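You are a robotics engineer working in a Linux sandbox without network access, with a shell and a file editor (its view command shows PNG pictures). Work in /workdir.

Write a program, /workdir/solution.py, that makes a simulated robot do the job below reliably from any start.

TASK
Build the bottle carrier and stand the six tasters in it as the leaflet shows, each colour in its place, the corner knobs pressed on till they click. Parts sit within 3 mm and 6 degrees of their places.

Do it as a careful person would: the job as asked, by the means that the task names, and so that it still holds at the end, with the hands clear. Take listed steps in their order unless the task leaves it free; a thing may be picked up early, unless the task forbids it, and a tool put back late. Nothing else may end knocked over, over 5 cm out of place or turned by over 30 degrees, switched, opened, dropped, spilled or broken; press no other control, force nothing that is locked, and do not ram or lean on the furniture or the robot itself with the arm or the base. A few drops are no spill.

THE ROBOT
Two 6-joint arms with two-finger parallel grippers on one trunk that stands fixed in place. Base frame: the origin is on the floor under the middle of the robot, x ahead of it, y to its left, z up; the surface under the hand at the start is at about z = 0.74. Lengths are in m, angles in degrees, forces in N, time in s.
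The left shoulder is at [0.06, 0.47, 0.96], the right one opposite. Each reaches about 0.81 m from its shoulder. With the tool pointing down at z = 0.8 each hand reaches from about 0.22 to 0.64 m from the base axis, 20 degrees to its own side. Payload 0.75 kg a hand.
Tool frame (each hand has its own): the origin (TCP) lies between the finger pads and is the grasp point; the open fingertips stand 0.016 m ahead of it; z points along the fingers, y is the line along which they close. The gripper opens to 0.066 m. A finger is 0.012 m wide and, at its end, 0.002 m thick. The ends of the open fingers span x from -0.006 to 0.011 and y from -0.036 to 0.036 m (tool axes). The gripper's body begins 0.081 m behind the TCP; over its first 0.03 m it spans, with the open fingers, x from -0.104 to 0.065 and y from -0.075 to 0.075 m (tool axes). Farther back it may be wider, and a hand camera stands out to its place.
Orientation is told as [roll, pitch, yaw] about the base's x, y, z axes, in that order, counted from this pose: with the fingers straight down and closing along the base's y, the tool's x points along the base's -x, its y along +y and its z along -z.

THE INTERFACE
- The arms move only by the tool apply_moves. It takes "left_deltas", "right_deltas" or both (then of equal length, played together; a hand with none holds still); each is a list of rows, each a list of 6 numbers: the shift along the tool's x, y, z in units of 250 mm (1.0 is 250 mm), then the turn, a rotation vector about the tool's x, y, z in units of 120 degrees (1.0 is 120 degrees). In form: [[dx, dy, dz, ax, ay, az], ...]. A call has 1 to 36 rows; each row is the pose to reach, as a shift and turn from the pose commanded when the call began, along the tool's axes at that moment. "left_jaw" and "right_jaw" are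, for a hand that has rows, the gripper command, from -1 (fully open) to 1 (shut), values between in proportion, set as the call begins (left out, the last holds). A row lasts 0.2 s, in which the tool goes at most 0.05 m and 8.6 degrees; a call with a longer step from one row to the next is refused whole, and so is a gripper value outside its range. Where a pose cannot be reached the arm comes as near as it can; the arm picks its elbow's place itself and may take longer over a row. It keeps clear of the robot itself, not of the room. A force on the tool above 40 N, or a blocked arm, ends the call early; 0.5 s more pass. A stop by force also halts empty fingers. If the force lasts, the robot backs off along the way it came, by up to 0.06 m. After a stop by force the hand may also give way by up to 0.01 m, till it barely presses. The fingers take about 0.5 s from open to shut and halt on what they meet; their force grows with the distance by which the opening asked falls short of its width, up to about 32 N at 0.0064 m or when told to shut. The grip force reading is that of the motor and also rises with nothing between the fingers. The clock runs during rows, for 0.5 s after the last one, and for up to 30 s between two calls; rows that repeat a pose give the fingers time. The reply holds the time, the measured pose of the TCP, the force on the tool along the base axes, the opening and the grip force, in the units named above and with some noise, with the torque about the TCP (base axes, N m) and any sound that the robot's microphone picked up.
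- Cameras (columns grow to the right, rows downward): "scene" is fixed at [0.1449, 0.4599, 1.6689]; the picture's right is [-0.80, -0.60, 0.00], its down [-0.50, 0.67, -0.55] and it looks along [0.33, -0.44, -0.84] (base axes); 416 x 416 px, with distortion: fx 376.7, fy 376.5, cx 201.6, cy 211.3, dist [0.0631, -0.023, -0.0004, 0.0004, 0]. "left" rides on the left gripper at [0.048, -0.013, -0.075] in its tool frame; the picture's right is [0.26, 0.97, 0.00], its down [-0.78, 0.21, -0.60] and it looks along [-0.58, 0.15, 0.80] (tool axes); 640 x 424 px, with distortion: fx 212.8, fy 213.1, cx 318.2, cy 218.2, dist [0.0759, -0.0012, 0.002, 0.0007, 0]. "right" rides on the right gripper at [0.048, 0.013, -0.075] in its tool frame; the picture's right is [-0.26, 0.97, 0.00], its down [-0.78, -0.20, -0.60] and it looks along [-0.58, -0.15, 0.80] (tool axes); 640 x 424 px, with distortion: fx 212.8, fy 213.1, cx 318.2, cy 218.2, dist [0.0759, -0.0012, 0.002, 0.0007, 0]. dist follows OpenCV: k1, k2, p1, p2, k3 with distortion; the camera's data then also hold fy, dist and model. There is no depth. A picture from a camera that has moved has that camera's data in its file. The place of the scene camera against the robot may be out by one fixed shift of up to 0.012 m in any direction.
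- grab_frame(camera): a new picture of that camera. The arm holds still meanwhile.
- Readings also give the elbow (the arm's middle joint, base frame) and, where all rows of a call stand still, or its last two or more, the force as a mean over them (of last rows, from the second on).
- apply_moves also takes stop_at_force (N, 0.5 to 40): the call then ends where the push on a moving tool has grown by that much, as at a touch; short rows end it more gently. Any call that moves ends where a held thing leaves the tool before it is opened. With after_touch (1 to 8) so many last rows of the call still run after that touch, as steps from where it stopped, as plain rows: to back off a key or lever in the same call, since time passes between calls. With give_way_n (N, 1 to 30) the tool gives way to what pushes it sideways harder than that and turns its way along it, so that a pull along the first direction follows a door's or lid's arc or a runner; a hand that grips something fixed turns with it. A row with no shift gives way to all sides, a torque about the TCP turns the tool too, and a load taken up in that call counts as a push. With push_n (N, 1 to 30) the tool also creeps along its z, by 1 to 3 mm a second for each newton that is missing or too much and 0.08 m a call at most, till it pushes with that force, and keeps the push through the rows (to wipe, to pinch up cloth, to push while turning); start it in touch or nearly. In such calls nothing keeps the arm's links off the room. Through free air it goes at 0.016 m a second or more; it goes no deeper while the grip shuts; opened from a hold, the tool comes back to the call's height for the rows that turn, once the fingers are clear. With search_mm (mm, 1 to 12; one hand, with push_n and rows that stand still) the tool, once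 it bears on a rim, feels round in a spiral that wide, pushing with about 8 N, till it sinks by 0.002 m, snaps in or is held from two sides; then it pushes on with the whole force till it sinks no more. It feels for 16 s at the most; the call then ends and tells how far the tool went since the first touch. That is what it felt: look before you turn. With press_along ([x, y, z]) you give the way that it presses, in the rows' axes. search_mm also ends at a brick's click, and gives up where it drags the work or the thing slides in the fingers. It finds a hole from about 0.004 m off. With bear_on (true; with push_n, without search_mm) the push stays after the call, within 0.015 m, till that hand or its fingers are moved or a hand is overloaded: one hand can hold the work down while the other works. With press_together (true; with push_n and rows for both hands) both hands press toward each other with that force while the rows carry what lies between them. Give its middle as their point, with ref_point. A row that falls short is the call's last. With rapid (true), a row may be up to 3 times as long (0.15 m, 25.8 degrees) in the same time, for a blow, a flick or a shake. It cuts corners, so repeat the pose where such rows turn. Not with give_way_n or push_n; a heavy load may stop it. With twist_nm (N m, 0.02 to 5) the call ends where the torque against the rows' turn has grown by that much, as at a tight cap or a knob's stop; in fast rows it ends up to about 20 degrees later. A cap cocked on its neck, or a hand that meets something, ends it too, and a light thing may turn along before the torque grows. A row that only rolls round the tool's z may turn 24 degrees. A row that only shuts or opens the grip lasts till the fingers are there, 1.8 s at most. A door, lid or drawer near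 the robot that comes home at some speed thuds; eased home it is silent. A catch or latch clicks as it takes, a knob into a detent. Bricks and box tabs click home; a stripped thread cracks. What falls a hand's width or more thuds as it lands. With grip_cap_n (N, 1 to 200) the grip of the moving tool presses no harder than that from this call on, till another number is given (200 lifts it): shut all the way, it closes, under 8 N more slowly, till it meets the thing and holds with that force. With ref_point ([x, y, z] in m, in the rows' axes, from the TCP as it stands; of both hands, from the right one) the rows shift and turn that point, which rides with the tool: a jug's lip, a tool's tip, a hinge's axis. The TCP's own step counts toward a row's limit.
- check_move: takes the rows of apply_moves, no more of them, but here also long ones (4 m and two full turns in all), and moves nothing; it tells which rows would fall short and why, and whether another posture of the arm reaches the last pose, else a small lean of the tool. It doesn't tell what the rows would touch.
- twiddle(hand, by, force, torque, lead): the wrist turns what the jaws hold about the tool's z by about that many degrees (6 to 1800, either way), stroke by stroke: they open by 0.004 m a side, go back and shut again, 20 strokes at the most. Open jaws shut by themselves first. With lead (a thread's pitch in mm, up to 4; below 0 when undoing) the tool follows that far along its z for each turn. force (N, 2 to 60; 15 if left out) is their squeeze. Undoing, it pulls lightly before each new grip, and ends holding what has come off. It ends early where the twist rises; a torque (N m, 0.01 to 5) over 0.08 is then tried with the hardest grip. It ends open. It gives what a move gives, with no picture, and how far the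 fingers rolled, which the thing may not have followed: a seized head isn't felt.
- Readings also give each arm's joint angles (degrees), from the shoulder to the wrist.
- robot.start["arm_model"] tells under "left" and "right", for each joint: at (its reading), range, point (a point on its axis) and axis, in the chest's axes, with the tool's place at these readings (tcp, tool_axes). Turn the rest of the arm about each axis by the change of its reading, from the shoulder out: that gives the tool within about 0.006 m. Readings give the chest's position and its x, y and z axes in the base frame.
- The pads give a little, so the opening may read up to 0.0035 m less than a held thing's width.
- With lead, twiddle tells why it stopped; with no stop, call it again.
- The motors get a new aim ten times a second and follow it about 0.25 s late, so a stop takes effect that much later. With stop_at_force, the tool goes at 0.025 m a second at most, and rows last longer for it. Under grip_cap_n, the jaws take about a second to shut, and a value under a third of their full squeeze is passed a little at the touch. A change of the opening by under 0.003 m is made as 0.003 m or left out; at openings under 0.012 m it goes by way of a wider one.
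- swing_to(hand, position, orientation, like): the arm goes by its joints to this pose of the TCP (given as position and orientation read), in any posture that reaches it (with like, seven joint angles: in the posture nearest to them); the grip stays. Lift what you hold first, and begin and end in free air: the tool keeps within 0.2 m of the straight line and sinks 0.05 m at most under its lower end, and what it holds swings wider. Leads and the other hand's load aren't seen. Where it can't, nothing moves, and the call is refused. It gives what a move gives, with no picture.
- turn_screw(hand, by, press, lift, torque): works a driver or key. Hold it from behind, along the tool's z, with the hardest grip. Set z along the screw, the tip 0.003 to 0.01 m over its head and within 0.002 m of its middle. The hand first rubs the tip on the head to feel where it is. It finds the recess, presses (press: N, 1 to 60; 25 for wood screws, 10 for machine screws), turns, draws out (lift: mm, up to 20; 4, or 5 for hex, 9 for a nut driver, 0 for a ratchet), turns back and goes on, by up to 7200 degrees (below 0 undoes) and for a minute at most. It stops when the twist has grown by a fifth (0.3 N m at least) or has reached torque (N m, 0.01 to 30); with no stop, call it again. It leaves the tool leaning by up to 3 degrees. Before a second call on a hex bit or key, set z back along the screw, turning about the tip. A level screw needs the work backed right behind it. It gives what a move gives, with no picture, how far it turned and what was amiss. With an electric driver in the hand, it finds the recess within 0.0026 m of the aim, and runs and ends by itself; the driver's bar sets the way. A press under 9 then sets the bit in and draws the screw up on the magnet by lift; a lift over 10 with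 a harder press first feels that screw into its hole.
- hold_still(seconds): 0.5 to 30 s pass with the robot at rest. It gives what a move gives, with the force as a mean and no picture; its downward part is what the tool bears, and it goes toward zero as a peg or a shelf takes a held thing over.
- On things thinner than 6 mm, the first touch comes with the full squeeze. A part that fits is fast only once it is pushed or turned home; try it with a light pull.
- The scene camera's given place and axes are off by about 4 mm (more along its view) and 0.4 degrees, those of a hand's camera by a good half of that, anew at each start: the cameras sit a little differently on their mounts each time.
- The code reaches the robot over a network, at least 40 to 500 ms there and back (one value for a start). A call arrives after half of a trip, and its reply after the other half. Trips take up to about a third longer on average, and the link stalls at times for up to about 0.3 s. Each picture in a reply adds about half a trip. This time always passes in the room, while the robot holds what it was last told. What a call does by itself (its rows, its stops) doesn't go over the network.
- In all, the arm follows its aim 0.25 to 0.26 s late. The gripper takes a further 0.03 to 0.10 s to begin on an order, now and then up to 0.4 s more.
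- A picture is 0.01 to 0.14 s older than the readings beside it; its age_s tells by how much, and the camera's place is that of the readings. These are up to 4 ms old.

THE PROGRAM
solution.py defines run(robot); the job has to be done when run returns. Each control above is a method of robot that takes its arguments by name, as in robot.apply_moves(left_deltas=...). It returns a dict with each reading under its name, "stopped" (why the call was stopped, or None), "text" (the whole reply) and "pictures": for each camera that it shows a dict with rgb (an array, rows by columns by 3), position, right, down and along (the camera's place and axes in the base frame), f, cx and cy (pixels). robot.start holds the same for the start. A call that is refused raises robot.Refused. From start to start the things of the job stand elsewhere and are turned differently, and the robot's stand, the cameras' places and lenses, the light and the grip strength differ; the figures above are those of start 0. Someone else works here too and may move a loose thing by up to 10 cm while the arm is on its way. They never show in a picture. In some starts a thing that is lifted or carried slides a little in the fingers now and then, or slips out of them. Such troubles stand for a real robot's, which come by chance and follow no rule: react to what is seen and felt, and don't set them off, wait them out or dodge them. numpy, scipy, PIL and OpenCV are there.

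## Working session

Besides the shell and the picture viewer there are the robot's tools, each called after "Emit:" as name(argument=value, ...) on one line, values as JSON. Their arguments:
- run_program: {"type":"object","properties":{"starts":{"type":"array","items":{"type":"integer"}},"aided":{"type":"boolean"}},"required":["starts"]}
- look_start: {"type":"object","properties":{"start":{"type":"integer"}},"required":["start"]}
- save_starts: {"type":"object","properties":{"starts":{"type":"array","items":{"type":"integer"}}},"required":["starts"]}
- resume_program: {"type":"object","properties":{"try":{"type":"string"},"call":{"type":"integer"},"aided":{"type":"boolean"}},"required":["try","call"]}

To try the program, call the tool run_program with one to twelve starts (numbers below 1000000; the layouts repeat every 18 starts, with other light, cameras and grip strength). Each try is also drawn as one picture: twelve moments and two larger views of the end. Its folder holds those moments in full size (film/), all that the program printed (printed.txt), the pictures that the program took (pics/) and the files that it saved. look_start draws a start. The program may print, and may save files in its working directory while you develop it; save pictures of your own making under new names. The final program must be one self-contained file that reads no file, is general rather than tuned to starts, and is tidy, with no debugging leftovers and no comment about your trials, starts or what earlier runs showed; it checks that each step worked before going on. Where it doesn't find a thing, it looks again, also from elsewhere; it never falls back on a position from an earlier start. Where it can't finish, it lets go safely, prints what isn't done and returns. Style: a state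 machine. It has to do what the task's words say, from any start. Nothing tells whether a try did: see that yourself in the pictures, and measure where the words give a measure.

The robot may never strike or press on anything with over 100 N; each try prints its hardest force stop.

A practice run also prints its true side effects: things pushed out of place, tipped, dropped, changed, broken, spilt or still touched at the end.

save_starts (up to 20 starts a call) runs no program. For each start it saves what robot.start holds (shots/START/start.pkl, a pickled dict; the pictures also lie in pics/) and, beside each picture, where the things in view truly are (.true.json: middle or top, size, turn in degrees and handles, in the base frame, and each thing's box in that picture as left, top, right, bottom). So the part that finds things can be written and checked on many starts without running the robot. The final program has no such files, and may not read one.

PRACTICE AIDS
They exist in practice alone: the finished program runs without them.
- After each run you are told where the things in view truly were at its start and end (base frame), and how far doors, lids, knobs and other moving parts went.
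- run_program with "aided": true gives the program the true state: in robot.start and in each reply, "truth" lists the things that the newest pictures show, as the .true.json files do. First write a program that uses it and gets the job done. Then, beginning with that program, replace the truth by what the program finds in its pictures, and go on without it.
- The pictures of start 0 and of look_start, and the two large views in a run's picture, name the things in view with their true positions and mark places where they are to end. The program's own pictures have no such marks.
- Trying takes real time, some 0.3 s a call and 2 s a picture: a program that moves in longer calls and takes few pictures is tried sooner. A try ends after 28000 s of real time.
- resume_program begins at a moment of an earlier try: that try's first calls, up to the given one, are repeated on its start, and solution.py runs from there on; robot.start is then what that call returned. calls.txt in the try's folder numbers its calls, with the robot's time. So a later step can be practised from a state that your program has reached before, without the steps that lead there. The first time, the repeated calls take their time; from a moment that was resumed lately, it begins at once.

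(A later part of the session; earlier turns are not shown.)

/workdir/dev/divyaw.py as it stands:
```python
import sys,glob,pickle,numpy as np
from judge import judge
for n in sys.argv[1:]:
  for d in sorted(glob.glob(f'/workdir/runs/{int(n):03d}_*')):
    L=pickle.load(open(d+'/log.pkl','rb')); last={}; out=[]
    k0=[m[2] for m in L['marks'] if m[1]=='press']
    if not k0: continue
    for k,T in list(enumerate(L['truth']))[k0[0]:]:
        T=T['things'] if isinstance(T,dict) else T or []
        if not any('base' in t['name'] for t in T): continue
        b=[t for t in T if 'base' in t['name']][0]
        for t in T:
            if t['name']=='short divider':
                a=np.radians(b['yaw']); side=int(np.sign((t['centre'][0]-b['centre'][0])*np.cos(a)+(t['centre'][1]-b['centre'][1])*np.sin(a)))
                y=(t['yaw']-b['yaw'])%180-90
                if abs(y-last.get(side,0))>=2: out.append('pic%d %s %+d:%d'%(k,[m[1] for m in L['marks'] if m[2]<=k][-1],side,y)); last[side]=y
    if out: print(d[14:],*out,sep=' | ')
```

```bash
cd /workdir; cat dev/src/80_job.py
```

```text
# ---------------------------------------------------------------- the job

# Points of the table to look at, as (x, y, yaw of the hand in degrees).
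SURVEY = {"left": [(0.35, 0.33, 0), (0.56, 0.33, 0), (0.48, 0.36, -90), (0.50, 0.14, -90), (0.55, 0.10, -10),
                   (0.34, 0.10, -10)],
          "right": [(0.31, -0.32, 0), (0.47, -0.32, 0), (0.62, -0.32, 0), (0.56, -0.37, 90), (0.38, -0.37, 70),
                    (0.47, -0.20, 90), (0.56, -0.06, 100), (0.61, -0.14, 10), (0.46, -0.10, 10), (0.31, -0.10, 10),
                    (0.40, -0.12, -80)]}
# Views of the base that exercise the wrist, as (distance, yaw from outward, lean, sway), the last three in degrees.
GAUGING = [(0.20, 0, 0, 0), (0.16, 75, 0, 15), (0.17, 145, 10, 0), (0.14, 20, 30, -15), (0.16, -75, 0, -15),
           (0.14, -130, 10, 10)]
# Views that show the base even if it has been moved.
SEEKING = [(0.20, 60, 0, 0), (0.20, 0, 10, 0)]
# Slanting views, which show how high a part sits.
CHECKING = [(0.13, 30, 25, -25), (0.13, -30, 25, 25)]
# Views from straight above, which show the dividers between the bottles.
REVIEWING = [(0.11, -135, 0, 0), (0.11, -45, 0, 0), (0.11, 45, 0, 0), (0.11, 135, 0, 0)]
MOST_TROUBLES, MOST_LEGS, MOST_REVIEWS = 14, 70, 6


class Job:
    """The state machine: each state is a method that returns the next one."""

    def __init__(self, robot):
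        self.left, self.right = self.arms = [Arm(robot, "left"), Arm(robot, "right")]
        self.calibration, self.scene = Calibration(self.arms), Scene()
        self.views, self.base_placed, self.unclicked = {}, False, 0
        self.surveys = self.vain_surveys = self.drags = self.legs = self.troubles = self.attempts = self.reviews = 0
        self.leg = self.goal = self.offset = self.in_hand = self.watcher = None
        # The state that a thing which has been let go in its place still has to pass.
        self.pending = None
        # The way, along the base's x, in which the next bottle has to push a divider straight.
        self.straightening = 0

    def step(self, state):
        """Runs one state and returns the next."""
        try:
            return state()
        except Exception as trouble:
            print(f"{state.__name__}: {trouble}")
            self.troubles += 1
            if state == self.finish:
                return None
            return self.recover if self.troubles < MOST_TROUBLES + 3 else self.finish

    @property
    def giving_up(self):
        return self.troubles >= MOST_TROUBLES or self.legs > MOST_LEGS or self.reviews > MOST_REVIEWS

    # ---- looking

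    def park(self, arm):
        if distance(arm.tool(), arm.parking) > 0.02:
            arm.travel(arm.parking)

    def other(self, arm):
        return self.left if arm is self.right else self.right

    def use(self, arm):
        """Takes the other arm out of the way."""
        self.watcher = None
        self.park(self.other(arm))
        return arm

    def pictures(self, arm, poses):
        shots = []
        for pose in poses:
            if pose is not None:
                self.use(arm).travel(pose)
                shots.append(arm.picture())
        return shots

    def look_round(self, arm, point, views):
        outward = np.arctan2(*(point - arm.shoulder)[1::-1])
        return self.pictures(arm, [arm.viewpoint(point, away, outward + yaw * DEG, lean * DEG, sway * DEG)
                                   for away, yaw, lean, sway in views])

    def gauge(self, arm):
        """Calibrates the arm on the base, with some close views and its other pictures of the base in this spot."""
        calibration, earlier = self.calibration, list(self.calibration.sightings)
        close = self.look_round(arm, calibration.base[:3, 3] + 0.03 * UP, GAUGING)
        self.views[arm] += close
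        for shot in close:
            found = fit_base_loosely(shot, [calibration.base])
            if found.score > 0.75 and found.count > 150 and upright(found.pose):
                calibration.see_base(shot, found)
                calibration.update()
        calibration.sightings = list(earlier)
        for shot in self.views[arm]:
            found = fit(BASE, calibration.base, [shot], spread(4, 1), (5, 3, 2, 2))
            if found.score > 0.75 and found.count > 150:
                calibration.see_base(shot, found)
        calibration.update()
        self.scene.base.put(calibration.base)
        if len(calibration.sightings) < len(earlier) + 2:
            raise Trouble(f"the {arm.side} camera doesn't show the base clearly")

    def gauge_both(self, first, second):
        """Calibrates both arms, and makes sure that the base has stood still meanwhile."""
        self.gauge(first)
        self.gauge(second)
        base = self.scene.base.pose
        found = fit(BASE, base, self.look_round(first, base[:3, 3] + 0.04 * UP, SEEKING), spread(4, 1), (5, 3, 2, 2))
        if found.score < 0.6 or distance(found.pose, base) > 4 * MM:
            raise Trouble("the base has moved")

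    def fit_carrier(self, shots, doubt=spread((8, 8, 0.7), (0.2, 0.2, 3)), moved=False):
        """The base with what is in it, near where it should be unless it has been moved."""
        scene, base = self.scene, self.scene.base
        unsure = self.thing if self.holding or self.pending else None
        shape, others = scene.laden(base, unsure), scene.others(base, unsure, *scene.load_of(base))
        if unsure:
            others.append((unsure.shape, self.arm.tool() @ self.in_hand if self.holding else unsure.pose))
        if moved:
            return find_moved(shape, base.pose, shots, others)
        return refit(shape, base.pose, shots, doubt, others, 0.65)

    def find_carrier(self, shots):
        """Corrects the base's pose by the pictures."""
        found = self.fit_carrier(shots)
        if found.score < (0.42 if distance(found.pose, self.scene.base.pose) < 2 * MM else 0.5):
            raise Trouble("the base isn't where it was")
        self.scene.base.put(found.pose)
        return found

    def seek_carrier(self, arm):
        """Finds the base from above, also where it has been moved; returns the last picture."""
        base = self.scene.base
        shots = self.look_round(arm, base.pose[:3, 3] + 0.04 * UP, SEEKING)
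        near = self.fit_carrier(shots)
        elsewhere = self.fit_carrier(shots, moved=True) if near.score < 0.62 else near
        if elsewhere.score > max(near.score + 0.08, 0.5):
            base.put(elsewhere.pose)
            self.base_placed = bool(self.scene.load_of(base))
            shots = self.look_round(arm, base.pose[:3, 3] + 0.04 * UP, SEEKING)
        self.find_carrier(shots)
        return shots[-1]

    def align(self, shot):
        """Sets a picture's camera right by the base in it; tells whether that shows clearly."""
        found = self.fit_carrier([shot], spread(3, 0.7))
        if found.score > 0.5:
            shot.correction = self.scene.base.pose @ inverse(found.pose)
        return found.score > 0.5

    def find_again(self, thing, shots):
        """Corrects the pose of a thing that should be about where it was."""
        scene, doubt = self.scene, spread((6, 6, 2 if upright(thing.pose) else 6), (3, 3, 0.01))
        if thing.bearer is scene.rack:
            rack = refit(scene.laden(scene.rack), scene.rack.pose, shots, spread((8, 8, 1), (0.3, 0.3, 2)))
            scene.rack.put(rack.pose)
            doubt = spread((3, 0.7, 0.4), (2, 0.3, 0.7))
        elif thing.bearer is scene.base:
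            self.find_carrier(shots)
            doubt = spread(0.6, (0.5, 0.5, 0.01))
        elif thing.shape in BOARDS:
            doubt = spread((4, 4, 0.4), (0.5, 0.3, 3))
        found = refit(thing.shape, thing.pose, shots, doubt, scene.others(thing), 0.6)
        if found.score < 0.45 or found.count < 20:
            raise Trouble(f"the {thing.name} isn't where it was")
        thing.put(found.pose, thing.bearer)
        return found

    def find_slab(self, slab, shots, seek):
        """Finds the rack or the tray; once known, it counts as moved only where the pictures clearly say so."""
        if slab.pose is None:
            found = seek()
            if found.score < 0.55:
                raise Trouble(f"the {slab.name} doesn't show")
        else:
            shape = self.scene.laden(slab)
            found = fit(shape, slab.pose, clearest(shots, shape, slab.pose, 6), spread((3, 3, 1), 0.3))
            elsewhere = seek() if found.score < 0.55 else found
            if elsewhere.score > max(found.score + 0.2, 0.6) and distance(elsewhere.pose, slab.pose) < 0.13:
                found = elsewhere
        slab.put(found.pose)

    def find_in_hand(self, shots, margin):
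        found = fit_held(self.thing.shape, self.in_hand, shots, self.scene.others(self.thing), margin)
        self.in_hand = found.pose
        return found

    def observe(self, margin=0.12):
        """Looks at the held thing and at the base under it; returns how far the thing has moved in the fingers."""
        if not self.gripping:
            raise Trouble(f"the {self.thing.name} has left the fingers")
        shots, before = [self.arm.picture()], self.in_hand
        self.find_carrier(shots)
        if self.watcher:
            side = self.watcher.picture()
            side.screens = [(hand_bulk(self.leg.grip.width), self.arm.tool())]
            if self.align(side):
                shots.append(side)
        self.find_in_hand(shots, margin)
        ends = np.array([[-1, 0, -1], [1, 0, -1]]) * self.thing.shape.half
        return np.linalg.norm(carry(self.in_hand, ends) - carry(before, ends), axis=1).max()

    # ---- the thing being moved, and its place

    @property
    def thing(self):
        return self.leg.thing

    @property
    def arm(self):
        return self.leg.arm

    @property
    def holding(self):
        return self.in_hand is not None

    @property
    def gripping(self):
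        """Whether the fingers stand as far apart as the thing is wide."""
        return max(self.leg.grip.width - 4 * MM, 1.5 * MM) < self.arm.opening < self.leg.grip.width + 2 * MM

    @property
    def fitting(self):
        return fitting_of(self.thing.shape)

    @property
    def foot(self):
        """The middle of the held thing's underside, in the tool frame."""
        return self.in_hand @ shift(z=-self.thing.shape.half[Z])

    @property
    def seat(self):
        """The held thing's pose in its place."""
        return self.scene.base.pose @ self.goal

    @property
    def entry(self):
        """The held thing's pose as it meets the mouth of its place."""
        return self.seat @ shift(z=self.fitting.rim + self.thing.shape.half[Z] - self.goal[Z, 3]) @ self.offset

    @property
    def entered(self):
        """Whether both ends of the held thing are in the mouth of its place."""
        miss = gap(self.entry, self.arm.tool() @ self.in_hand)
        return np.hypot(*miss[:2]) < 8 * MM and abs(miss[5]) < 10 * DEG and self.height_over(self.entry).max() < -3 * MM

    @property
    def well_held(self):
        """Whether the thing can go to its place as it now sits in the fingers."""
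        tools = np.array([self.inspection, self.entry @ inverse(self.in_hand), self.seat @ inverse(self.in_hand)])
        slid = gap(self.leg.grip.hold @ PAD, inverse(self.in_hand) @ PAD)
        return self.arm.leeway(tools, POSSIBLE).min() > 3 * DEG and slid[Z] > -11 * MM and abs(slid[4]) < 18 * DEG

    @property
    def inspection(self):
        """A tool pose near the entry at which the held thing shows against the plain floor of the base."""
        aside = 0.022 if self.thing.shape in BOARDS else 0
        return self.arm.raised(self.entry @ shift(aside) @ inverse(self.in_hand), self.fitting.lift + 8 * MM)

    def height_over(self, pose):
        """How much higher than at the pose the two ends of the held thing's underside are."""
        half = self.thing.shape.half
        ends = np.array([[-half[X], 0, -half[Z]], [half[X], 0, -half[Z]]])
        return carry(inverse(pose) @ self.arm.tool() @ self.in_hand, ends)[:, Z] + half[Z]

    def follow_leg(self, leg):
        self.leg, self.legs = leg, self.legs + 1
        self.goal, self.offset = inverse(self.scene.base.pose) @ leg.end, np.eye(4)

    def plan_on(self, grip):
        """Finds a new way for the thing that is held in this grip; returns the state that begins it."""
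        arm, thing, scene = self.arm, self.thing, self.scene
        thing.put(arm.tool() @ self.in_hand)
        rests, arms = scene.rests(thing), [arm, self.other(arm)]
        goals = scene.goals_for(thing) if self.base_placed and not self.giving_up else []
        leg = (thing.shape in BOARDS and scene.route(arms, thing, goals, (), grip)
               or scene.route(arms, thing, goals, rests, grip)
               or scene.route(arms, thing, [(pose, None) for pose in rests], (), grip))
        if not leg:
            raise Trouble(f"there is no way on with the {thing.name}")
        self.follow_leg(leg)
        return self.bring if leg.place else self.set_down

    def try_again(self, complaint):
        """Counts a failed attempt, and shifts the next one a little in case the pictures mislead."""
        self.attempts += 1
        if self.attempts % 9 == 0:
            raise Trouble(complaint)
        self.offset = shift(*CHANCE.uniform(-1, 1, 2) * min(self.attempts - 1, 5) * 0.3 * MM)
        return self.inspect

    def grasp(self):
        """Shuts the fingers, and tells whether the thing is between them."""
        self.arm.jaws(0)
        return self.gripping

    def take_up(self, in_hand):
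        """From now on the thing is held, at this pose in the tool frame."""
        self.in_hand, self.arm.load, self.arm.clicked = in_hand, [carry(in_hand, self.thing.shape.skin)], False
        self.thing.put(self.thing.pose)

    def let_go(self):
        self.in_hand, self.arm.load = None, []
        self.arm.jaws(opening_for(self.leg.grip))

    def leave_in_place(self):
        """Lets go of the thing on its seat; returns the state that it has to pass next."""
        self.let_go()
        self.thing.put(self.seat, self.scene.base, self.leg.place)
        self.thing.placings += 1
        self.pending = self.press if self.thing.shape is KNOB else self.check
        return self.pending

    def withdraw(self, arm):
        """Lifts the empty hand clear of everything and opens it."""
        arm.follow(arm.way_up(arm.tool(), 0.012), learn=False)
        arm.jaws(OPEN)

    # ---- states: getting ready

    def start(self):
        for arm in self.arms:
            arm.swing(arm.solve(arm.parking))
        return self.survey

    def survey(self):
        """Takes pictures of the whole table, from other places each time."""
        for arm in self.arms:
            spots = np.array(SURVEY[arm.side])
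            spots += CHANCE.uniform(-1, 1, spots.shape) * (0.03, 0.03, 30) * bool(self.surveys)
            self.views[arm] = self.pictures(arm, [arm.viewpoint(np.array([x, y, TABLE]), 0.25, yaw * DEG)
< truncated lines 329-449 >
... found = self.find_again(thing, shots)
        if thing.shape is BOTTLE and colour_of(thing.pose, shots) not in (thing.name, None):
            raise Trouble(f"this is no {thing.name}")
        if thing.shape is KNOB and right_side_up(thing.pose, shots) < -0.9:
            flipped = fit(KNOB, thing.pose @ DOWN, shots, spread(3, (2, 2, 0.01)), others=self.scene.others(thing))
            if flipped.score > found.score:
                self.scene.set_free(thing, flipped.pose)
                return self.choose
        self.scene.failed.append(thing.pose @ hold)
        for higher in (0, 2.5 * MM) if thing.bearer is self.scene.rack else (0,):
            arm.settle(shift(z=higher) @ thing.pose @ hold, 1.2 * MM)
            if self.grasp():
                break
            arm.jaws(opening_for(grip))
        else:
            raise Trouble(f"the fingers missed the {thing.name}")
        self.scene.failed.pop()
        self.take_up(between_pads(inverse(arm.tool()) @ thing.pose @ hold @ inverse(grip.hold)))
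        if self.leg.place and thing.shape is BOTTLE and distance(thing.pose, self.seat) < 8 * MM:
            self.goal = self.goal @ turn(Z, heading(inverse(self.seat) @ arm.tool() @ self.in_hand))
            return self.straighten if self.straightening else self.centre
        if self.leg.place and thing.shape is not BOTTLE and self.entered:
            return self.lower
        arm.line(arm.raised(arm.tool(), 0.02), pace=0.01)
        return self.bring if self.leg.place else self.set_down

    def set_down(self):
        """Sets the thing down on a free spot."""
        arm, thing, end = self.use(self.arm), self.thing, self.leg.end
        arm.travel(arm.raised(end @ inverse(self.in_hand), 0.025))
        self.find_in_hand([arm.picture()], 0.03)
        arm.line(shift(z=-1.5 * MM) @ end @ inverse(self.in_hand), pace=0.005, learn=False)
        self.let_go()
        thing.put(end)
        self.withdraw(arm)
        shots = self.look_round(arm, end[:3, 3], CHECKING + GAUGING[3:4])
        if thing.shape is KNOB:
            thing.put(fit_knob(end, shots, self.scene.others(thing)).pose)
        self.find_again(thing, shots)
        self.scene.set_free(thing, thing.pose)
        return self.choose

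    def bring(self):
        """Carries the thing to above its place; the other arm comes to watch a tall thing from the side.

        A board is first looked at from higher up, as it hangs low if it has pivoted in the fingers.
        """
        board = self.thing.shape in BOARDS
        self.use(self.arm).travel(self.arm.raised(self.inspection, 0.025 * board))
        if self.thing.shape is not KNOB:
            tools = [self.inspection, shift(z=0.04) @ self.inspection, self.seat @ inverse(self.in_hand)]
            hands = [(hand_bulk(self.leg.grip.width), tool) for tool in tools]
            lookout = self.scene.lookout(self.other(self.arm), self.seat, hands)
            if lookout is not None:
                self.watcher = self.other(self.arm)
                self.watcher.travel(lookout)
        if board:
            self.observe()
        return self.inspect

    def inspect(self):
        """Lifts the thing out of its place, levelled lest it jam, and measures how it sits in the fingers."""
        arm = self.arm
        if self.entered and self.well_held:
            if self.thing.shape is BOTTLE:
                arm.creep(self.entry @ inverse(self.in_hand))
            else:
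                level = self.entry @ shift(z=self.height_over(self.entry).max() + MM)
                arm.line(level @ inverse(self.in_hand), learn=False)
        rise = self.fitting.lift + 8 * MM - self.height_over(self.entry).mean()
        if rise > 6 * MM:
            arm.line(arm.raised(arm.tool(), rise), learn=False)
        if self.well_held:
            if distance(arm.tool(), self.inspection) > 6 * MM:
                arm.line(self.inspection)
            self.observe(-1)
        if self.well_held:
            return self.insert if self.thing.shape is BOTTLE else self.aim
        return self.regrip if self.thing.shape in BOARDS else self.reroute

    def aim(self):
        """Poises the thing over the mouth of its place."""
        arm, fitting = self.arm, self.fitting
        for _ in range(4):
            arm.take_aim(self.entry @ inverse(self.in_hand), self.foot, fitting.tolerance, fitting.lift)
            if self.observe() > 2.5 * MM:
                return self.try_again(f"the {self.thing.name} keeps moving in the fingers")
            if arm.poised(self.entry @ inverse(self.in_hand), self.foot, 1.7 * fitting.tolerance):
                break
        return self.dip

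    def dip(self):
        """Sets the thing into the mouth of its place, and makes sure that no end sits up on the rim."""
        arm = self.arm
        arm.dip(self.height_over(self.entry).mean() + 10 * MM, self.foot)
        self.observe(0.06)
        if self.entered and self.thing.shape is KNOB:
            return self.lower
        if self.entered:
            arm.line(self.entry @ shift(z=-22 * MM) @ inverse(self.in_hand), pace=0.004, learn=False)
            self.observe()
            if self.height_over(self.entry).max() < -12 * MM:
                return self.lower
        return self.try_again(f"the {self.thing.name} doesn't enter its place")

    def lower(self):
        """Lets the thing down till it stands on its seat; takes it up a little and down again where it catches."""
        arm, fitting = self.arm, self.fitting
        for count in range(5):
            if count:
                height = self.height_over(self.seat).max() + 5 * MM
                arm.line(shift(z=height) @ self.seat @ inverse(self.in_hand), learn=False)
                self.find_carrier([arm.picture()])
            for beyond in (1.5 * MM, 3.5 * MM):
                arm.line(shift(z=-beyond) @ self.seat @ inverse(self.in_hand), pace=0.004, learn=False)
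                if self.height_over(self.seat).mean() < fitting.proud + 0.3 * MM:
                    break
            heights = self.height_over(self.seat)
            if heights.mean() < fitting.drop and heights.max() < fitting.drop + 3 * MM:
                return self.leave_in_place()
        return self.try_again(f"the {self.thing.name} doesn't go down")

    def insert(self):
        """Lowers a bottle part of the way into its cell, in which it has play."""
        measured = self.in_hand
        self.arm.creep(self.entry @ shift(z=-22 * MM) @ inverse(measured))
        if self.observe() > 5 * MM or not self.entered or self.height_over(self.entry).max() > -15 * MM:
            return self.try_again(f"the {self.thing.name} doesn't enter its cell")
        self.in_hand, self.watcher = measured, None
        return self.centre

    def centre(self):
        """Lowers a bottle to just over the floor, and lets go once it hangs in the middle of its cell."""
        for count in range(12):
            self.arm.creep(shift(z=3 * MM) @ self.seat @ inverse(self.in_hand))
            height = self.height_over(self.seat).mean()
            if count == 0 and self.observe(0.2) > 4 * MM or height > 11 * MM:
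                break
            aside = np.hypot(*gap(self.seat, self.arm.tool() @ self.foot)[:2])
            if aside < (0.9 + 0.1 * count) * MM and height < self.fitting.drop:
                return self.leave_in_place()
        return self.try_again(f"the {self.thing.name} doesn't go down")

    def press(self):
        """Presses the knob with the shut fingertips, harder and harder till it clicks."""
        arm, knob = self.use(self.arm), self.thing
        turned = (knob.pose @ self.leg.grip.hold)[:3, :3]
        tip = TIP @ shift(-3 * MM * np.sign(turned[Z, X]) * (abs(turned[Z, X]) > 0.1))

        def over_knob(height):
            return frame(turned, knob.pose[:3, 3] + (KNOB.half[Z] + MM + height) * UP) @ inverse(tip)

        for _ in range(3):
            if arm.clicked:
                break
            if distance(arm.tool(), over_knob(0)) > 0.04:
                arm.travel(over_knob(0.02))
            arm.line(shift(z=(over_knob(9 * MM) @ tip - arm.tool() @ tip)[Z, 3]) @ arm.tool(), pace=0.01, learn=False)
            arm.jaws(0)
            found = self.fit_carrier([arm.picture()])
            if found.score > 0.5:
                self.scene.base.put(found.pose)
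            arm.settle(over_knob(5 * MM), 1.5 * MM)
            arm.line(over_knob(-1.5 * MM), pace=0.004, learn=False)
            joints = arm.joints
            for force in range(10, 31, 4):
                arm.press(joints, -force * UP, tip)
                if arm.clicked or distance(arm.tool() @ tip, over_knob(0) @ tip) > 9 * MM:
                    break
            arm.press(joints, 0 * UP, tip)
        self.pending = self.check
        return self.check

    def check(self):
        """Looks whether the thing sits where it belongs; if not, it counts as loose again."""
        arm, thing, scene = self.use(self.arm), self.thing, self.scene
        self.withdraw(arm)
        shots = self.look_round(arm, thing.pose[:3, 3], CHECKING)
        self.find_carrier(shots)
        for shot in shots:
            self.align(shot)
        found = find_seated(thing.shape, thing.pose, shots, scene.others(thing))
        miss, self.pending = gap(thing.pose, found.pose), None
        if found.score < 0.38 and not arm.clicked:
            thing.put(thing.pose)
            raise Trouble(f"the {thing.name} doesn't show in its place")
        off_centre = thing.shape is BOTTLE and np.hypot(*miss[:2]) > (1.6 + 0.3 * thing.placings) * MM
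        if (off_centre or miss[Z] > 2.5 * MM or np.linalg.norm(miss[3:]) > 5 * DEG) and not arm.clicked:
            thing.put(found.pose, scene.base)
        elif thing.shape is KNOB and not arm.clicked:
            self.unclicked += 1
        return self.choose

    def review(self):
        """Looks at the full carrier from above, as a bottle may have pushed a divider and the bottle behind it aside.

        A turned divider is pushed back with a bottle of the near row, and a bottle that is off centre is set anew.
        """
        scene, base = self.scene, self.scene.base
        shots = self.look_round(self.left, base.pose[:3, 3] + 0.06 * UP, REVIEWING)
        self.find_carrier(shots)
        for shot in shots:
            self.align(shot)
        turns = {thing: find_turn(thing.shape, thing.pose, shots, scene.others(thing))
                 for thing in scene.load_of(base) if thing.shape is SHORT_DIVIDER}
        stands = {thing: find_seated(thing.shape, thing.pose, shots, scene.others(thing)).pose
                  for thing in scene.load_of(base) if thing.shape is BOTTLE}
        divider = max(turns, key=lambda thing: abs(turns[thing]))
        bottle = max(stands, key=lambda thing: distance(stands[thing], thing.pose))
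        self.straightening = -np.sign(turns[divider]) * (abs(turns[divider]) > 4 * DEG)
        if self.straightening:
            cell = base.pose @ shift(divider.seat[X, 3] - self.straightening * 26.25 * MM, -26.25 * MM)
            bottle = min(stands, key=lambda thing: distance(thing.pose, cell))
        elif distance(stands[bottle], bottle.pose) < 2.8 * MM:
            return self.finish
        self.reviews += 1
        bottle.put(stands[bottle], base)
        return self.choose

    def straighten(self):
        """Moves the bottle aside in its cell, just over the floor, against a divider that has been turned."""
        way, self.straightening = self.straightening * self.scene.base.pose[:3, X], 0
        for _ in range(5):
            self.arm.creep(shift(*1.8 * MM * way + 3 * MM * UP) @ self.seat @ inverse(self.in_hand))
            if (self.arm.tool() @ self.foot - self.seat)[:3, 3] @ way > 1.2 * MM:
                break
        return self.centre

    # ---- states: after trouble, and at the end

    def recover(self):
        """Gets the hands clear; goes on with a thing that is still held, or else looks at everything anew."""
        if self.holding and not self.grasp():
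            self.let_go()
        if self.holding:
            return self.reroute
        for arm in self.arms:
            arm.jaws(min(arm.opening + 10 * MM, OPEN))
            self.withdraw(arm)
            arm.swing(arm.joints)
        if self.leg and self.thing in self.scene.loose and not self.thing.bearer and self.thing.shape not in BOARDS:
            self.scene.things.remove(self.thing)
        return self.finish if self.giving_up else self.survey

    def reroute(self):
        """Looks for the base again, and plans anew for the held thing as it now sits in the fingers."""
        arm = self.use(self.arm)
        arm.follow(arm.way_up(arm.tool(), 0.012), learn=False)
        shot = arm.picture() if self.giving_up else self.seek_carrier(arm)
        if self.thing.shape in BOARDS:
            return self.regrip
        self.find_in_hand([shot], 0.03)
        return self.plan_on(Grip(inverse(self.in_hand), self.leg.grip.width, 0))

    def regrip(self):
        """Stands the held board down so that it comes level, and takes a new grip without leaving it."""
        arm, thing, grip = self.use(self.arm), self.thing, self.leg.grip
        tool = self.scene.stand(arm, thing, grip)
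        if tool is None:
            return self.plan_on(Grip(inverse(self.in_hand), grip.width, 0))
        level = inverse(shift(*(inverse(self.in_hand) @ PAD - grip.hold @ PAD)[:3, 3]) @ grip.hold)
        standing = tool @ inverse(grip.hold) @ inverse(level)
        arm.load = [carry(self.in_hand, thing.shape.skin)]
        arm.travel(arm.raised(standing, TABLE + 0.035 - carry(standing, arm.load[0])[:, Z].min()))
        arm.line(shift(z=-2 * MM) @ standing, pace=0.004, learn=False)
        thing.put(shift(z=max(arm.tool()[Z, 3] - standing[Z, 3], 0)) @ standing @ level)
        arm.jaws(grip.width + 7 * MM)
        arm.settle(thing.pose @ grip.hold, 1.5 * MM)
        if not self.grasp():
            raise Trouble(f"the fingers missed the {thing.name}")
        self.take_up(between_pads(inverse(arm.tool()) @ thing.pose))
        arm.line(arm.raised(arm.tool(), 0.02), pace=0.01)
        return self.plan_on(grip)

    def finish(self):
        """Tells what isn't done, lets go of anything that is still held and takes the hands clear."""
        for place in self.scene.vacant:
            print(f"not done: the {place.name} of step {place.step}")
        if self.pending:
            print(f"not done: making sure of the last {self.thing.name}")
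        if self.unclicked:
            print(f"not done: {self.unclicked} of the knobs didn't click")
        if self.straightening:
            print("not done: setting a short divider straight")
        if self.holding:
            self.arm.touch_down()
            self.let_go()
        for arm in self.arms:
            self.park(arm)
        return None


def run(robot):
    job = Job(robot)
    state = job.start
    while state:
        state = job.step(state)
```

Emit:
run_program(starts=[99,111,104,105], aided=true)

```text
start 99: the program ran to its end; ended at 3248 s after 1203 calls; force stops 0; side effects: none; picture: runs/049_start99/film.png
truly, at the start (base frame, m): carrier base middle [0.504, 0.204, 0.782], turned 66.0 degrees; side slat middle [0.361, 0.469, 0.765], turned -94.0 degrees; side slat middle [0.396, 0.466, 0.765], turned -94.0 degrees; side slat middle [0.432, 0.463, 0.765], turned -94.0 degrees; side slat middle [0.468, 0.461, 0.765], turned -94.0 degrees; long divider middle [0.504, 0.458, 0.772], turned -94.0 degrees; short divider middle [0.54, 0.455, 0.772], turned -94.0 degrees; short divider middle [0.576, 0.453, 0.772], turned -94.0 degrees; end board middle [0.612, 0.45, 0.78], turned -94.0 degrees; end board middle [0.648, 0.447, 0.78], turned -94.0 degrees; berry taster bottle middle [0.584, -0.104, 0.798], turned 82.0 degrees; ginger taster bottle middle [0.308, -0.186, 0.762], turned 93.0 degrees; lime taster bottle middle [0.58, -0.204, 0.798], turned 63.0 degrees; lime taster bottle middle [0.51, -0.226, 0.798], turned 78.0 degrees; ginger taster bottle middle [0.66, -0.099, 0.788], turned 179.0 degrees; berry taster bottle middle [0.606, -0.015, 0.798], turned -24.0 degrees
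truly, at the end (base frame, m): carrier base middle [0.396, 0.123, 0.782], turned 81.0 degrees; side slat middle [0.449, 0.114, 0.769], turned -99.0 degrees; side slat middle [0.342, 0.131, 0.769], turned -100.0 degrees; side slat middle [0.449, 0.114, 0.799], turned -100.0 degrees; side slat middle [0.342, 0.132, 0.799], turned -100.0 degrees; long divider middle [0.396, 0.123, 0.776], turned -99.0 degrees; short divider middle [0.4, 0.149, 0.776], turned 170.0 degrees; short divider middle [0.392, 0.097, 0.776], turned -6.0 degrees; end board middle [0.409, 0.203, 0.784], turned -9.0 degrees; end board middle [0.382, 0.043, 0.784], turned -10.0 degrees; berry taster bottle middle [0.431, 0.171, 0.802], turned -114.0 degrees; ginger taster bottle middle [0.371, 0.128, 0.802], turned -11.0 degrees; lime taster bottle middle [0.378, 0.179, 0.802], turned -56.0 degrees; lime taster bottle middle [0.414, 0.068, 0.802], turned 123.0 degrees; ginger taster bottle middle [0.421, 0.12, 0.802], turned -119.0 degrees; berry taster bottle middle [0.36, 0.076, 0.802], turned -37.0 degrees
pick: something is in the right hand's way
bring: the right arm didn't get there: stopped in row 4 (right hand): the held thing left the tool; the commanded pose is now the measured one
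shove: there is no way to bring a yellow bottle to its place

start 111: the program ran to its end; ended at 2458 s after 1096 calls; force stops 0; side effects: none; picture: runs/049_start111/film.png
truly, at the start (base frame, m): carrier base middle [0.478, 0.111, 0.782], turned 82.0 degrees; side slat middle [0.297, 0.428, 0.765], turned -90.0 degrees; side slat middle [0.333, 0.428, 0.765], turned -90.0 degrees; side slat middle [0.369, 0.428, 0.765], turned -90.0 degrees; side slat middle [0.405, 0.428, 0.765], turned -90.0 degrees; long divider middle [0.441, 0.428, 0.772], turned -90.0 degrees; short divider middle [0.477, 0.428, 0.772], turned -90.0 degrees; short divider middle [0.513, 0.429, 0.772], turned -90.0 degrees; end board middle [0.549, 0.429, 0.78], turned -90.0 degrees; end board middle [0.585, 0.429, 0.78], turned -90.0 degrees; berry taster bottle middle [0.623, -0.148, 0.788], turned 156.0 degrees; ginger taster bottle middle [0.308, -0.071, 0.788], turned -98.0 degrees; lime taster bottle middle [0.417, -0.075, 0.798], turned -34.0 degrees; lime taster bottle middle [0.557, 0.031, 0.762], turned -180.0 degrees; ginger taster bottle middle [0.543, -0.243, 0.798], turned 0.0 degrees; berry taster bottle middle [0.465, -0.239, 0.798], turned 103.0 degrees
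truly, at the end (base frame, m): carrier base middle [0.366, 0.08, 0.782], turned 151.0 degrees; side slat middle [0.393, 0.127, 0.769], turned -29.0 degrees; side slat middle [0.339, 0.033, 0.769], turned -29.0 degrees; side slat middle [0.393, 0.127, 0.799], turned -29.0 degrees; side slat middle [0.339, 0.033, 0.799], turned -29.0 degrees; long divider middle [0.367, 0.08, 0.776], turned -29.0 degrees; short divider middle [0.344, 0.094, 0.776], turned 57.0 degrees; short divider middle [0.39, 0.067, 0.776], turned 62.0 degrees; end board middle [0.296, 0.12, 0.784], turned 61.0 degrees; end board middle [0.437, 0.041, 0.784], turned 61.0 degrees; berry taster bottle middle [0.333, 0.128, 0.802], turned -159.0 degrees; ginger taster bottle middle [0.379, 0.103, 0.802], turned 22.0 degrees; lime taster bottle middle [0.426, 0.077, 0.802], turned 41.0 degrees; lime taster bottle middle [0.306, 0.084, 0.802], turned 101.0 degrees; ginger taster bottle middle [0.352, 0.059, 0.802], turned 15.0 degrees; berry taster bottle middle [0.4, 0.031, 0.802], turned 118.0 degrees

start 104: the program ran to its end; ended at 2945 s after 1144 calls; force stops 0; side effects: carrier knob2 on the floor; picture: runs/049_start104/film.png
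truly, at the start (base frame, m): carrier base middle [0.45, 0.026, 0.782], turned 68.0 degrees; side slat middle [0.301, 0.32, 0.765], turned -87.0 degrees; side slat middle [0.337, 0.322, 0.765], turned -87.0 degrees; side slat middle [0.373, 0.324, 0.765], turned -87.0 degrees; side slat middle [0.409, 0.326, 0.765], turned -87.0 degrees; long divider middle [0.445, 0.328, 0.772], turned -87.0 degrees; short divider middle [0.481, 0.33, 0.772], turned -87.0 degrees; short divider middle [0.517, 0.332, 0.772], turned -87.0 degrees; end board middle [0.553, 0.334, 0.78], turned -87.0 degrees; end board middle [0.589, 0.336, 0.78], turned -87.0 degrees; berry taster bottle middle [0.29, -0.114, 0.762], turned -128.0 degrees; ginger taster bottle middle [0.292, -0.372, 0.788], turned 59.0 degrees; lime taster bottle middle [0.692, -0.28, 0.762], turned -90.0 degrees; lime taster bottle middle [0.418, -0.231, 0.798], turned 130.0 degrees; ginger taster bottle middle [0.538, -0.342, 0.798], turned -34.0 degrees; berry taster bottle middle [0.276, -0.208, 0.762], turned 93.0 degrees
truly, at the end (base frame, m): carrier base middle [0.363, 0.044, 0.782], turned 61.0 degrees; side slat middle [0.411, 0.018, 0.769], turned -119.0 degrees; side slat middle [0.316, 0.07, 0.769], turned -119.0 degrees; side slat middle [0.411, 0.018, 0.799], turned -119.0 degrees; side slat middle [0.316, 0.07, 0.799], turned -119.0 degrees; long divider middle [0.364, 0.045, 0.776], turned -119.0 degrees; short divider middle [0.376, 0.068, 0.776], turned -29.0 degrees; short divider middle [0.352, 0.022, 0.776], turned 151.0 degrees; end board middle [0.402, 0.115, 0.784], turned -29.0 degrees; end board middle [0.325, -0.026, 0.784], turned -29.0 degrees; berry taster bottle middle [0.29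, -0.114, 0.762], turned -128.0 degrees; ginger taster bottle middle [0.292, -0.372, 0.788], turned 59.0 degrees; lime taster bottle middle [0.692, -0.28, 0.762], turned -90.0 degrees; lime taster bottle middle [0.418, -0.231, 0.798], turned 130.0 degrees; ginger taster bottle middle [0.538, -0.342, 0.798], turned -34.0 degrees; berry taster bottle middle [0.276, -0.208, 0.762], turned 93.0 degrees
bring: the right arm didn't get there: stopped in row 6 (right hand): the held thing left the tool; the commanded pose is now the measured one
shove: there is no way to bring a knob to its place
shove: there is no way to bring a knob to its place
shove: there is no way to bring a knob to its place
choose: no knob shows
shove: there is no way to bring a knob to its place
shove: there is no way to bring a knob to its place
shove: there is no way to bring a knob to its place

start 105: the program ran to its end; ended at 3253 s after 1181 calls; force stops 0; side effects: none; picture: runs/049_start105/film.png
truly, at the start (base frame, m): carrier base middle [0.503, 0.011, 0.782], turned 66.0 degrees; side slat middle [0.31, 0.246, 0.765], turned -80.0 degrees; side slat middle [0.345, 0.252, 0.765], turned -80.0 degrees; side slat middle [0.381, 0.258, 0.765], turned -80.0 degrees; side slat middle [0.416, 0.264, 0.765], turned -80.0 degrees; long divider middle [0.452, 0.27, 0.772], turned -80.0 degrees; short divider middle [0.487, 0.276, 0.772], turned -80.0 degrees; short divider middle [0.523, 0.282, 0.772], turned -80.0 degrees; end board middle [0.558, 0.288, 0.78], turned -80.0 degrees; end board middle [0.594, 0.294, 0.78], turned -80.0 degrees; berry taster bottle middle [0.342, -0.28, 0.798], turned -50.0 degrees; ginger taster bottle middle [0.619, -0.43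, 0.788], turned 101.0 degrees; lime taster bottle middle [0.543, -0.315, 0.798], turned 0.0 degrees; lime taster bottle middle [0.437, -0.248, 0.798], turned -55.0 degrees; ginger taster bottle middle [0.355, -0.12, 0.762], turned 2.0 degrees; berry taster bottle middle [0.47, -0.351, 0.798], turned 21.0 degrees
truly, at the end (base frame, m): carrier base middle [0.365, 0.053, 0.782], turned -7.0 degrees; side slat middle [0.372, 0.106, 0.769], turned -7.0 degrees; side slat middle [0.358, -0.001, 0.769], turned -7.0 degrees; side slat middle [0.372, 0.106, 0.799], turned -7.0 degrees; side slat middle [0.358, -0.001, 0.799], turned -7.0 degrees; long divider middle [0.366, 0.053, 0.776], turned -7.0 degrees; short divider middle [0.339, 0.057, 0.776], turned 80.0 degrees; short divider middle [0.392, 0.05, 0.776], turned 84.0 degrees; end board middle [0.285, 0.064, 0.784], turned 83.0 degrees; end board middle [0.445, 0.043, 0.784], turned 83.0 degrees; berry taster bottle middle [0.317, 0.086, 0.802], turned -24.0 degrees; ginger taster bottle middle [0.369, 0.08, 0.802], turned -79.0 degrees; lime taster bottle middle [0.42, 0.073, 0.802], turned 45.0 degrees; lime taster bottle middle [0.309, 0.034, 0.802], turned -55.0 degrees; ginger taster bottle middle [0.362, 0.027, 0.802], turned 5.0 degrees; berry taster bottle middle [0.413, 0.02, 0.802], turned -89.0 degrees
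pick: the knob isn't where it was
bring: the right arm didn't get there: stopped in row 5 (right hand): the held thing left the tool; the commanded pose is now the measured one
```

```bash
cd /workdir; for s in 99 111 105; do echo == $s; grep -nE "shove|turn |review|straighten|recover" runs/049_start$s/said.txt | cut -c1-170 | tail -30; done; cd dev; python judge.py 49; python divyaw.py 49
```

```text
== 99
283:[749 recover yellow bottle r pic234]
328:[910 recover red bottle r pic279]
370:[1064 shove red bottle l pic320]
371:TROUBLE shove there is no way to bring a yellow bottle to its place
372:[1064 recover red bottle l pic320]
404:[1194 review yellow bottle l pic360]
405:  turn [397. 152.] -1.3
406:  turn [389. 101.] 2.7
== 111
335:[895 shove yellow bottle r pic273]
336:  shove right [0.56 0.03 0.76] [562.08 -34.33 752.03 560.01  20.63 752.03]
381:[1055 review green bottle l pic318]
382:  turn [345.  94.] 4.7
383:  turn [391.  68.] 0.8
395:[1071 straighten yellow bottle l pic324]
401:[1087 review yellow bottle l pic327]
402:  turn [345.  94.] -2.4
403:  turn [391.  68.] 0.9
== 105
178:[526 recover knob r pic188]
280:[759 recover red bottle r pic250]
360:[1012 shove red bottle r pic317]
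361:  shove right [ 0.35 -0.12  0.76] [ 355.34 -189.66  752.    353.42 -134.69  752.  ]
394:[1143 review yellow bottle r pic358]
395:  turn [337.  55.] 4.9
396:  turn [389.  48.] 2.0
408:[1161 straighten yellow bottle l pic364]
414:[1172 review yellow bottle l pic367]
415:  turn [337.  55.] -0.7
416:  turn [389.  48.] 1.9
49_start104 15 [('berry ta', [-121.1, -39.0, -39.8], 0, 90), ('ginger t', [-398.3, -113.3, -13.8], 0, 0), ('lime tas', [-71.4, -418.6, -39.8], 0, 90), ('lime tas', [-161.4, -155.2, -3.8], 0, 0)]
49_start105 15 []
49_start111 15 []
049_start99 15 []
side slat 12 mean [0.6 0.3 0.2 0.8 0.2 0. ] max [0.8 0.7 0.2 0.9 1.  0. ]
long divider 3 mean [0.6 0.2 0.2 0.7 0.  0. ] max [1.  0.5 0.2 1.  0.  0. ]
short divider 6 mean [0.4 0.5 0.2 0.8 2.2 0.7] max [1.  1.6 0.2 1.6 4.  1. ]
end board 6 mean [0.2 0.7 0.2 0.8 0.2 0. ] max [0.5 1.3 0.2 1.4 1.  0. ]
bottle 18 mean [0.8 0.6 0.2 1.1 0.  0. ] max [2.1 2.  0.2 2.3 0.  0. ]
049_start105 | pic364 centre -1:-3
049_start111 | pic305 centre +1:4 | pic324 centre +1:-4
049_start99 | pic259 centre +1:3 | pic357 centre +1:-1 | pic357 centre -1:3
```

```bash
cd /workdir; grep -n "" runs/049_start104/said.txt | awk -F: '$1>0' | grep -nE "knob|recover|left the tool" | cut -c1-200 | head -40
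```

```text
184:184:[519 pick knob r pic198]
188:188:[528 bring knob r pic200]
189:189:[529 inspect knob r pic200]
191:191:[530 aim knob r pic201]
193:193:[536 dip knob r pic202]
195:195:[538 lower knob r pic203]
196:196:[541 press knob r pic203]
201:201:[550 check knob r pic204]
203:203:[556 choose knob r pic206]
204:204:[556 pick knob r pic206]
208:208:[564 bring knob r pic208]
209:209:[566 inspect knob r pic208]
211:211:[567 aim knob r pic209]
213:213:[570 dip knob r pic210]
215:215:[572 lower knob r pic211]
216:216:[575 press knob r pic211]
221:221:[583 check knob r pic212]
223:223:[589 choose knob r pic214]
224:224:[589 pick knob r pic214]
228:228:[598 bring knob r pic216]
229:229:[599 inspect knob r pic216]
231:231:[600 aim knob r pic217]
233:233:[614 dip knob r pic218]
235:235:[616 lower knob r pic219]
236:236:[618 press knob r pic219]
241:241:[627 check knob r pic220]
243:243:[633 choose knob r pic222]
244:244:[633 pick knob r pic222]
248:248:[644 bring knob r pic224]
250:250:TROUBLE bring the right arm didn't get there: stopped in row 6 (right hand): the held thing left the tool; the commanded pose is now the measured one
251:251:[645 recover knob r pic224]
252:252:[655 survey knob r pic224]
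253:253:[691 take_stock knob r pic241]
254:254:[696 choose knob r pic243]
255:255:[696 shove knob r pic243]
256:256:TROUBLE shove there is no way to bring a knob to its place
257:257:[696 recover knob r pic243]
258:258:[704 survey knob r pic243]
259:259:[739 take_stock knob r pic260]
260:260:[744 choose knob r pic262]
```

```bash
cd /workdir; sed -n 243,275p runs/049_start104/said.txt | cut -c1-220; sed -n 640,650p runs/049_start104/calls.txt | cut -c1-300; cat dev/legs.py; cat dev/util.py
```

```text
[633 choose knob r pic222]
[633 pick knob r pic222]
  find_again pic222 1.00 80 [-0.  -0.7 -0.6  0.5  0.  -0. ]
  find_again pic223 0.95 79 [ 0.2 -0.2 -0.4  1.5  0.7 -0. ]
  find_again pic223 0.95 161 [-0.  -0.  -0.2  0.3  0.1 -0. ]
[644 bring knob r pic224]
  SOUND heard: thud, thud
TROUBLE bring the right arm didn't get there: stopped in row 6 (right hand): the held thing left the tool; the commanded pose is now the measured one
[645 recover knob r pic224]
[655 survey knob r pic224]
[691 take_stock knob r pic241]
[696 choose knob r pic243]
[696 shove knob r pic243]
TROUBLE shove there is no way to bring a knob to its place
[696 recover knob r pic243]
[704 survey knob r pic243]
[739 take_stock knob r pic260]
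[744 choose knob r pic262]
[744 shove knob r pic262]
TROUBLE shove there is no way to bring a knob to its place
[744 recover knob r pic262]
[752 survey knob r pic262]
[787 take_stock knob r pic279]
[792 choose knob r pic281]
[792 shove knob r pic281]
TROUBLE shove there is no way to bring a knob to its place
[792 recover knob r pic281]
[800 survey knob r pic281]
[835 take_stock knob r pic298]
[840 survey knob r pic300]
[875 take_stock knob r pic317]
[880 survey knob r pic319]
[915 take_stock knob r pic336]
640 1450.8 s apply_moves
641 1452.2 s apply_moves
642 1453.6 s apply_moves
643 1455.4 s apply_moves
644 1457.1 s apply_moves
645 1459.2 s apply_moves
646 1460.5 s apply_moves
647 1461.9 s apply_moves
648 1463.1 s apply_moves
649 1464.7 s apply_moves
650 1466.0 s apply_moves
# usage: legs.py run start [name] : the legs as planned
from util import *
R=Run(sys.argv[1],int(sys.argv[2]),final=False); name=sys.argv[3] if len(sys.argv)>3 else ''
tl=lambda p:round(np.degrees(np.arccos(np.clip(p[2,2],-1,1))))
for m in R.log['marks']:
    if m[1]=='pick':
        L=unpack(m[3])[0].leg
        if name in L.thing.name: print(m[0],'pic',m[2],L.thing.name,L.arm.side[0],'cost %.1f'%L.cost,(L.start[:3,3]*1e3).round(),tl(L.thing.pose),'tool',180-tl(L.start@L.grip.hold),'->',(L.end[:3,3]*1e3).round(),tl(L.end),'tool',180-tl(L.end@L.grip.hold),'PLACE' if L.place else '')
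import sys,pickle,glob,json,time; sys.path.insert(0,'/workdir/dev')
from lib import *; from plot import *
np.set_printoptions(precision=2,suppress=True,linewidth=200)
U=np.array([1e3]*3+[57.296]*3)
class Fake:
    def __init__(s,r): s.start=r
    def grab_frame(s,camera): return {'pictures':{camera:s.pic}}
def arms(st=0):
    f=Fake(pickle.load(open(f'/workdir/shots/{st}/start.pkl','rb'))); return {h:Arm(f,h) for h in('left','right')}
def shot(arm,r,pic):
    arm.note(r); arm.robot.pic=pic; return arm.picture()
def view(s,items=(),z=1,flip=True,gam=.8,mask=False,others=(),crop=None):
    im=np.ascontiguousarray(s.rgb[...,::-1]); im=(255*(im/255.)**gam).astype(np.uint8)
    if mask: im[~s.free]=im[~s.free]//2+np.array([0,0,90],np.uint8)
    im=cv2.resize(im,None,fx=z,fy=z,interpolation=cv2.INTER_CUBIC); P=[]
    for k,(shape,pose) in enumerate(items):
        px=s.contour(shape,pose,[o for o in others if o[1] is not pose])[1]; P.append(px)
        for p in px: cv2.circle(im,tuple(np.round(((p+.5)*z-.5)*16).astype(int)),12,[(255,0,0),(255,0,255),(0,160,0),(255,200,0)][k%4],-1,cv2.LINE_AA,4)
    if crop is not None:
        P=np.vstack(P); c=(P.min(0)+P.max(0))/2*z if len(P) else (320*z,212*z); im=cv2.getRectSubPix(im,crop,tuple(map(float,c)))
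    return np.ascontiguousarray(im[::-1,::-1]) if flip else im
def save(ims,n=2): cv2.imwrite('/workdir/v/a.png',grid(ims,n))
CAL0={'left':np.r_[np.radians([-0.64,0.17,-0.11,2.21,0.64,-2.31]),np.array([-.76,-1.06,-.45,-1.17,-1.05,-3.96])/1e3,0,0,0],'right':np.r_[np.radians([.29,.11,-.25,-.68,-1.47,.84]),np.array([-5.2,-.3,-1.4,0,.4,2.1])/1e3,0,0,0]}
def classes(s):
    im=np.zeros(s.rgb.shape,np.uint8)+40
    for n,c in dict(table=(200,200,200),dark=(255,0,0),base=(0,110,220),red=(0,0,255),yellow=(0,255,255),green=(0,200,0)).items(): im[s.colours[n]>.5]=c
    im[~s.free]=0
    return np.ascontiguousarray(im[::-1,::-1])
def rundir(n,st=None):
    ds=sorted(glob.glob('/workdir/runs/*'))
    if n in(None,'-'): n=int(ds[-1].split('/')[-1][:3])
    return [d for d in ds if int(d.split('/')[-1][:3])==int(n) and (st is None or d.endswith(f'start{st}'))][0]
class Run:
    def __init__(s,n=None,st=None,final=True):
        s.d=rundir(n,st); s.log=pickle.load(open(s.d+'/log.pkl','rb')); s.arms=arms(0); s.final=final
        s.files=[f for f in sorted(glob.glob(s.d+'/pics/*.png'),key=lambda f:int(f.split('/')[-1].split('_')[0])) if '/000_' not in f and 'scene' not in f][-len(s.log['shots']):]
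        for h,e in s.log.get('errors',{}).items(): s.arms[h].errors=e
        for h in s.arms: s.arms[h].highlights=[np.percentile(cv2.imread(f),90) for f in [f for f in s.files if h in f][:9]] or [205]
    def __len__(s): return len(s.log['shots'])
    def __getitem__(s,i):
        h,q,w,e,t=s.log['shots'][i]; f=s.files[i]; p=json.load(open(f[:-3]+'json')); p['rgb']=np.ascontiguousarray(cv2.imread(f)[...,::-1]); a=s.arms[h]
        if not s.final: a=copy(a); a.errors=e
        a.opening=w; sh=Shot(a,p,q); sh.number=i; return sh
    def of(s,h): return [s[i] for i in range(len(s)) if s.log['shots'][i][0]==h]
def truth(st):
    o={}
    for f in glob.glob(f'/workdir/shots/{st%18}/pics/*.true.json'):
        for t in json.load(open(f))['things']: o[(t['name'],tuple(t['centre']))]=t
    return list(o.values())
def raw(f,arm):
    p=json.load(open(f[:-3]+'json')); p['rgb']=np.ascontiguousarray(cv2.imread(f)[...,::-1])
    R=Rotation.from_matrix(np.transpose([p['right'],p['down'],p['along']])).as_matrix()
    return Shot(arm,p,arm.backward(frame(R,p['position'])@inverse(arm.seat)))
SURV={st:(15 if st==5 else 16 if st<10 else 17) for st in range(18)}
def world(st):
    W=pickle.load(open(f'/workdir/dev/w{st}.pkl','rb')); A=arms(0)
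    for h in A: A[h].errors=W['errors'][h]
    S=Scene(); S.outline=W['outline']; S.base.put(W['base']); S.rack.put(W['rack']); S.tray.put(W['tray'])
    S.things+=[Thing(c+' bottle',p) for c,p in W['bottles']]+[Thing('knob',p) for p in W['knobs']]
    return S,A['left'],A['right']
def topview(S,extra=(),k=900):
    im=np.full((int(.6*k),int(1.05*k),3),255,np.uint8); f=lambda p:np.c_[(.56-p[:,1])*k,(.8-p[:,0])*k].astype(np.int32)
    cv2.polylines(im,[f(S.outline)],True,(150,150,150))
    C=dict(red=(0,0,255),yellow=(0,200,255),green=(0,170,0),knob=(0,0,0),base=(0,100,200))
    for t in S.things: cv2.polylines(im,[cv2.convexHull(f(carry(t.pose,t.shape.skin)))],True,C.get(t.name.split()[0],(160,120,60)))
    for sh,p in extra: cv2.polylines(im,[cv2.convexHull(f(carry(p,sh.skin)))],True,(255,0,255))
    return im
def job_at(R,call=None,state=None):
    m=[m for m in R.log['marks'] if (call is None or m[0]==call) and (state is None or m[1]==state)][-1]
    return unpack(m[3])[0]
```

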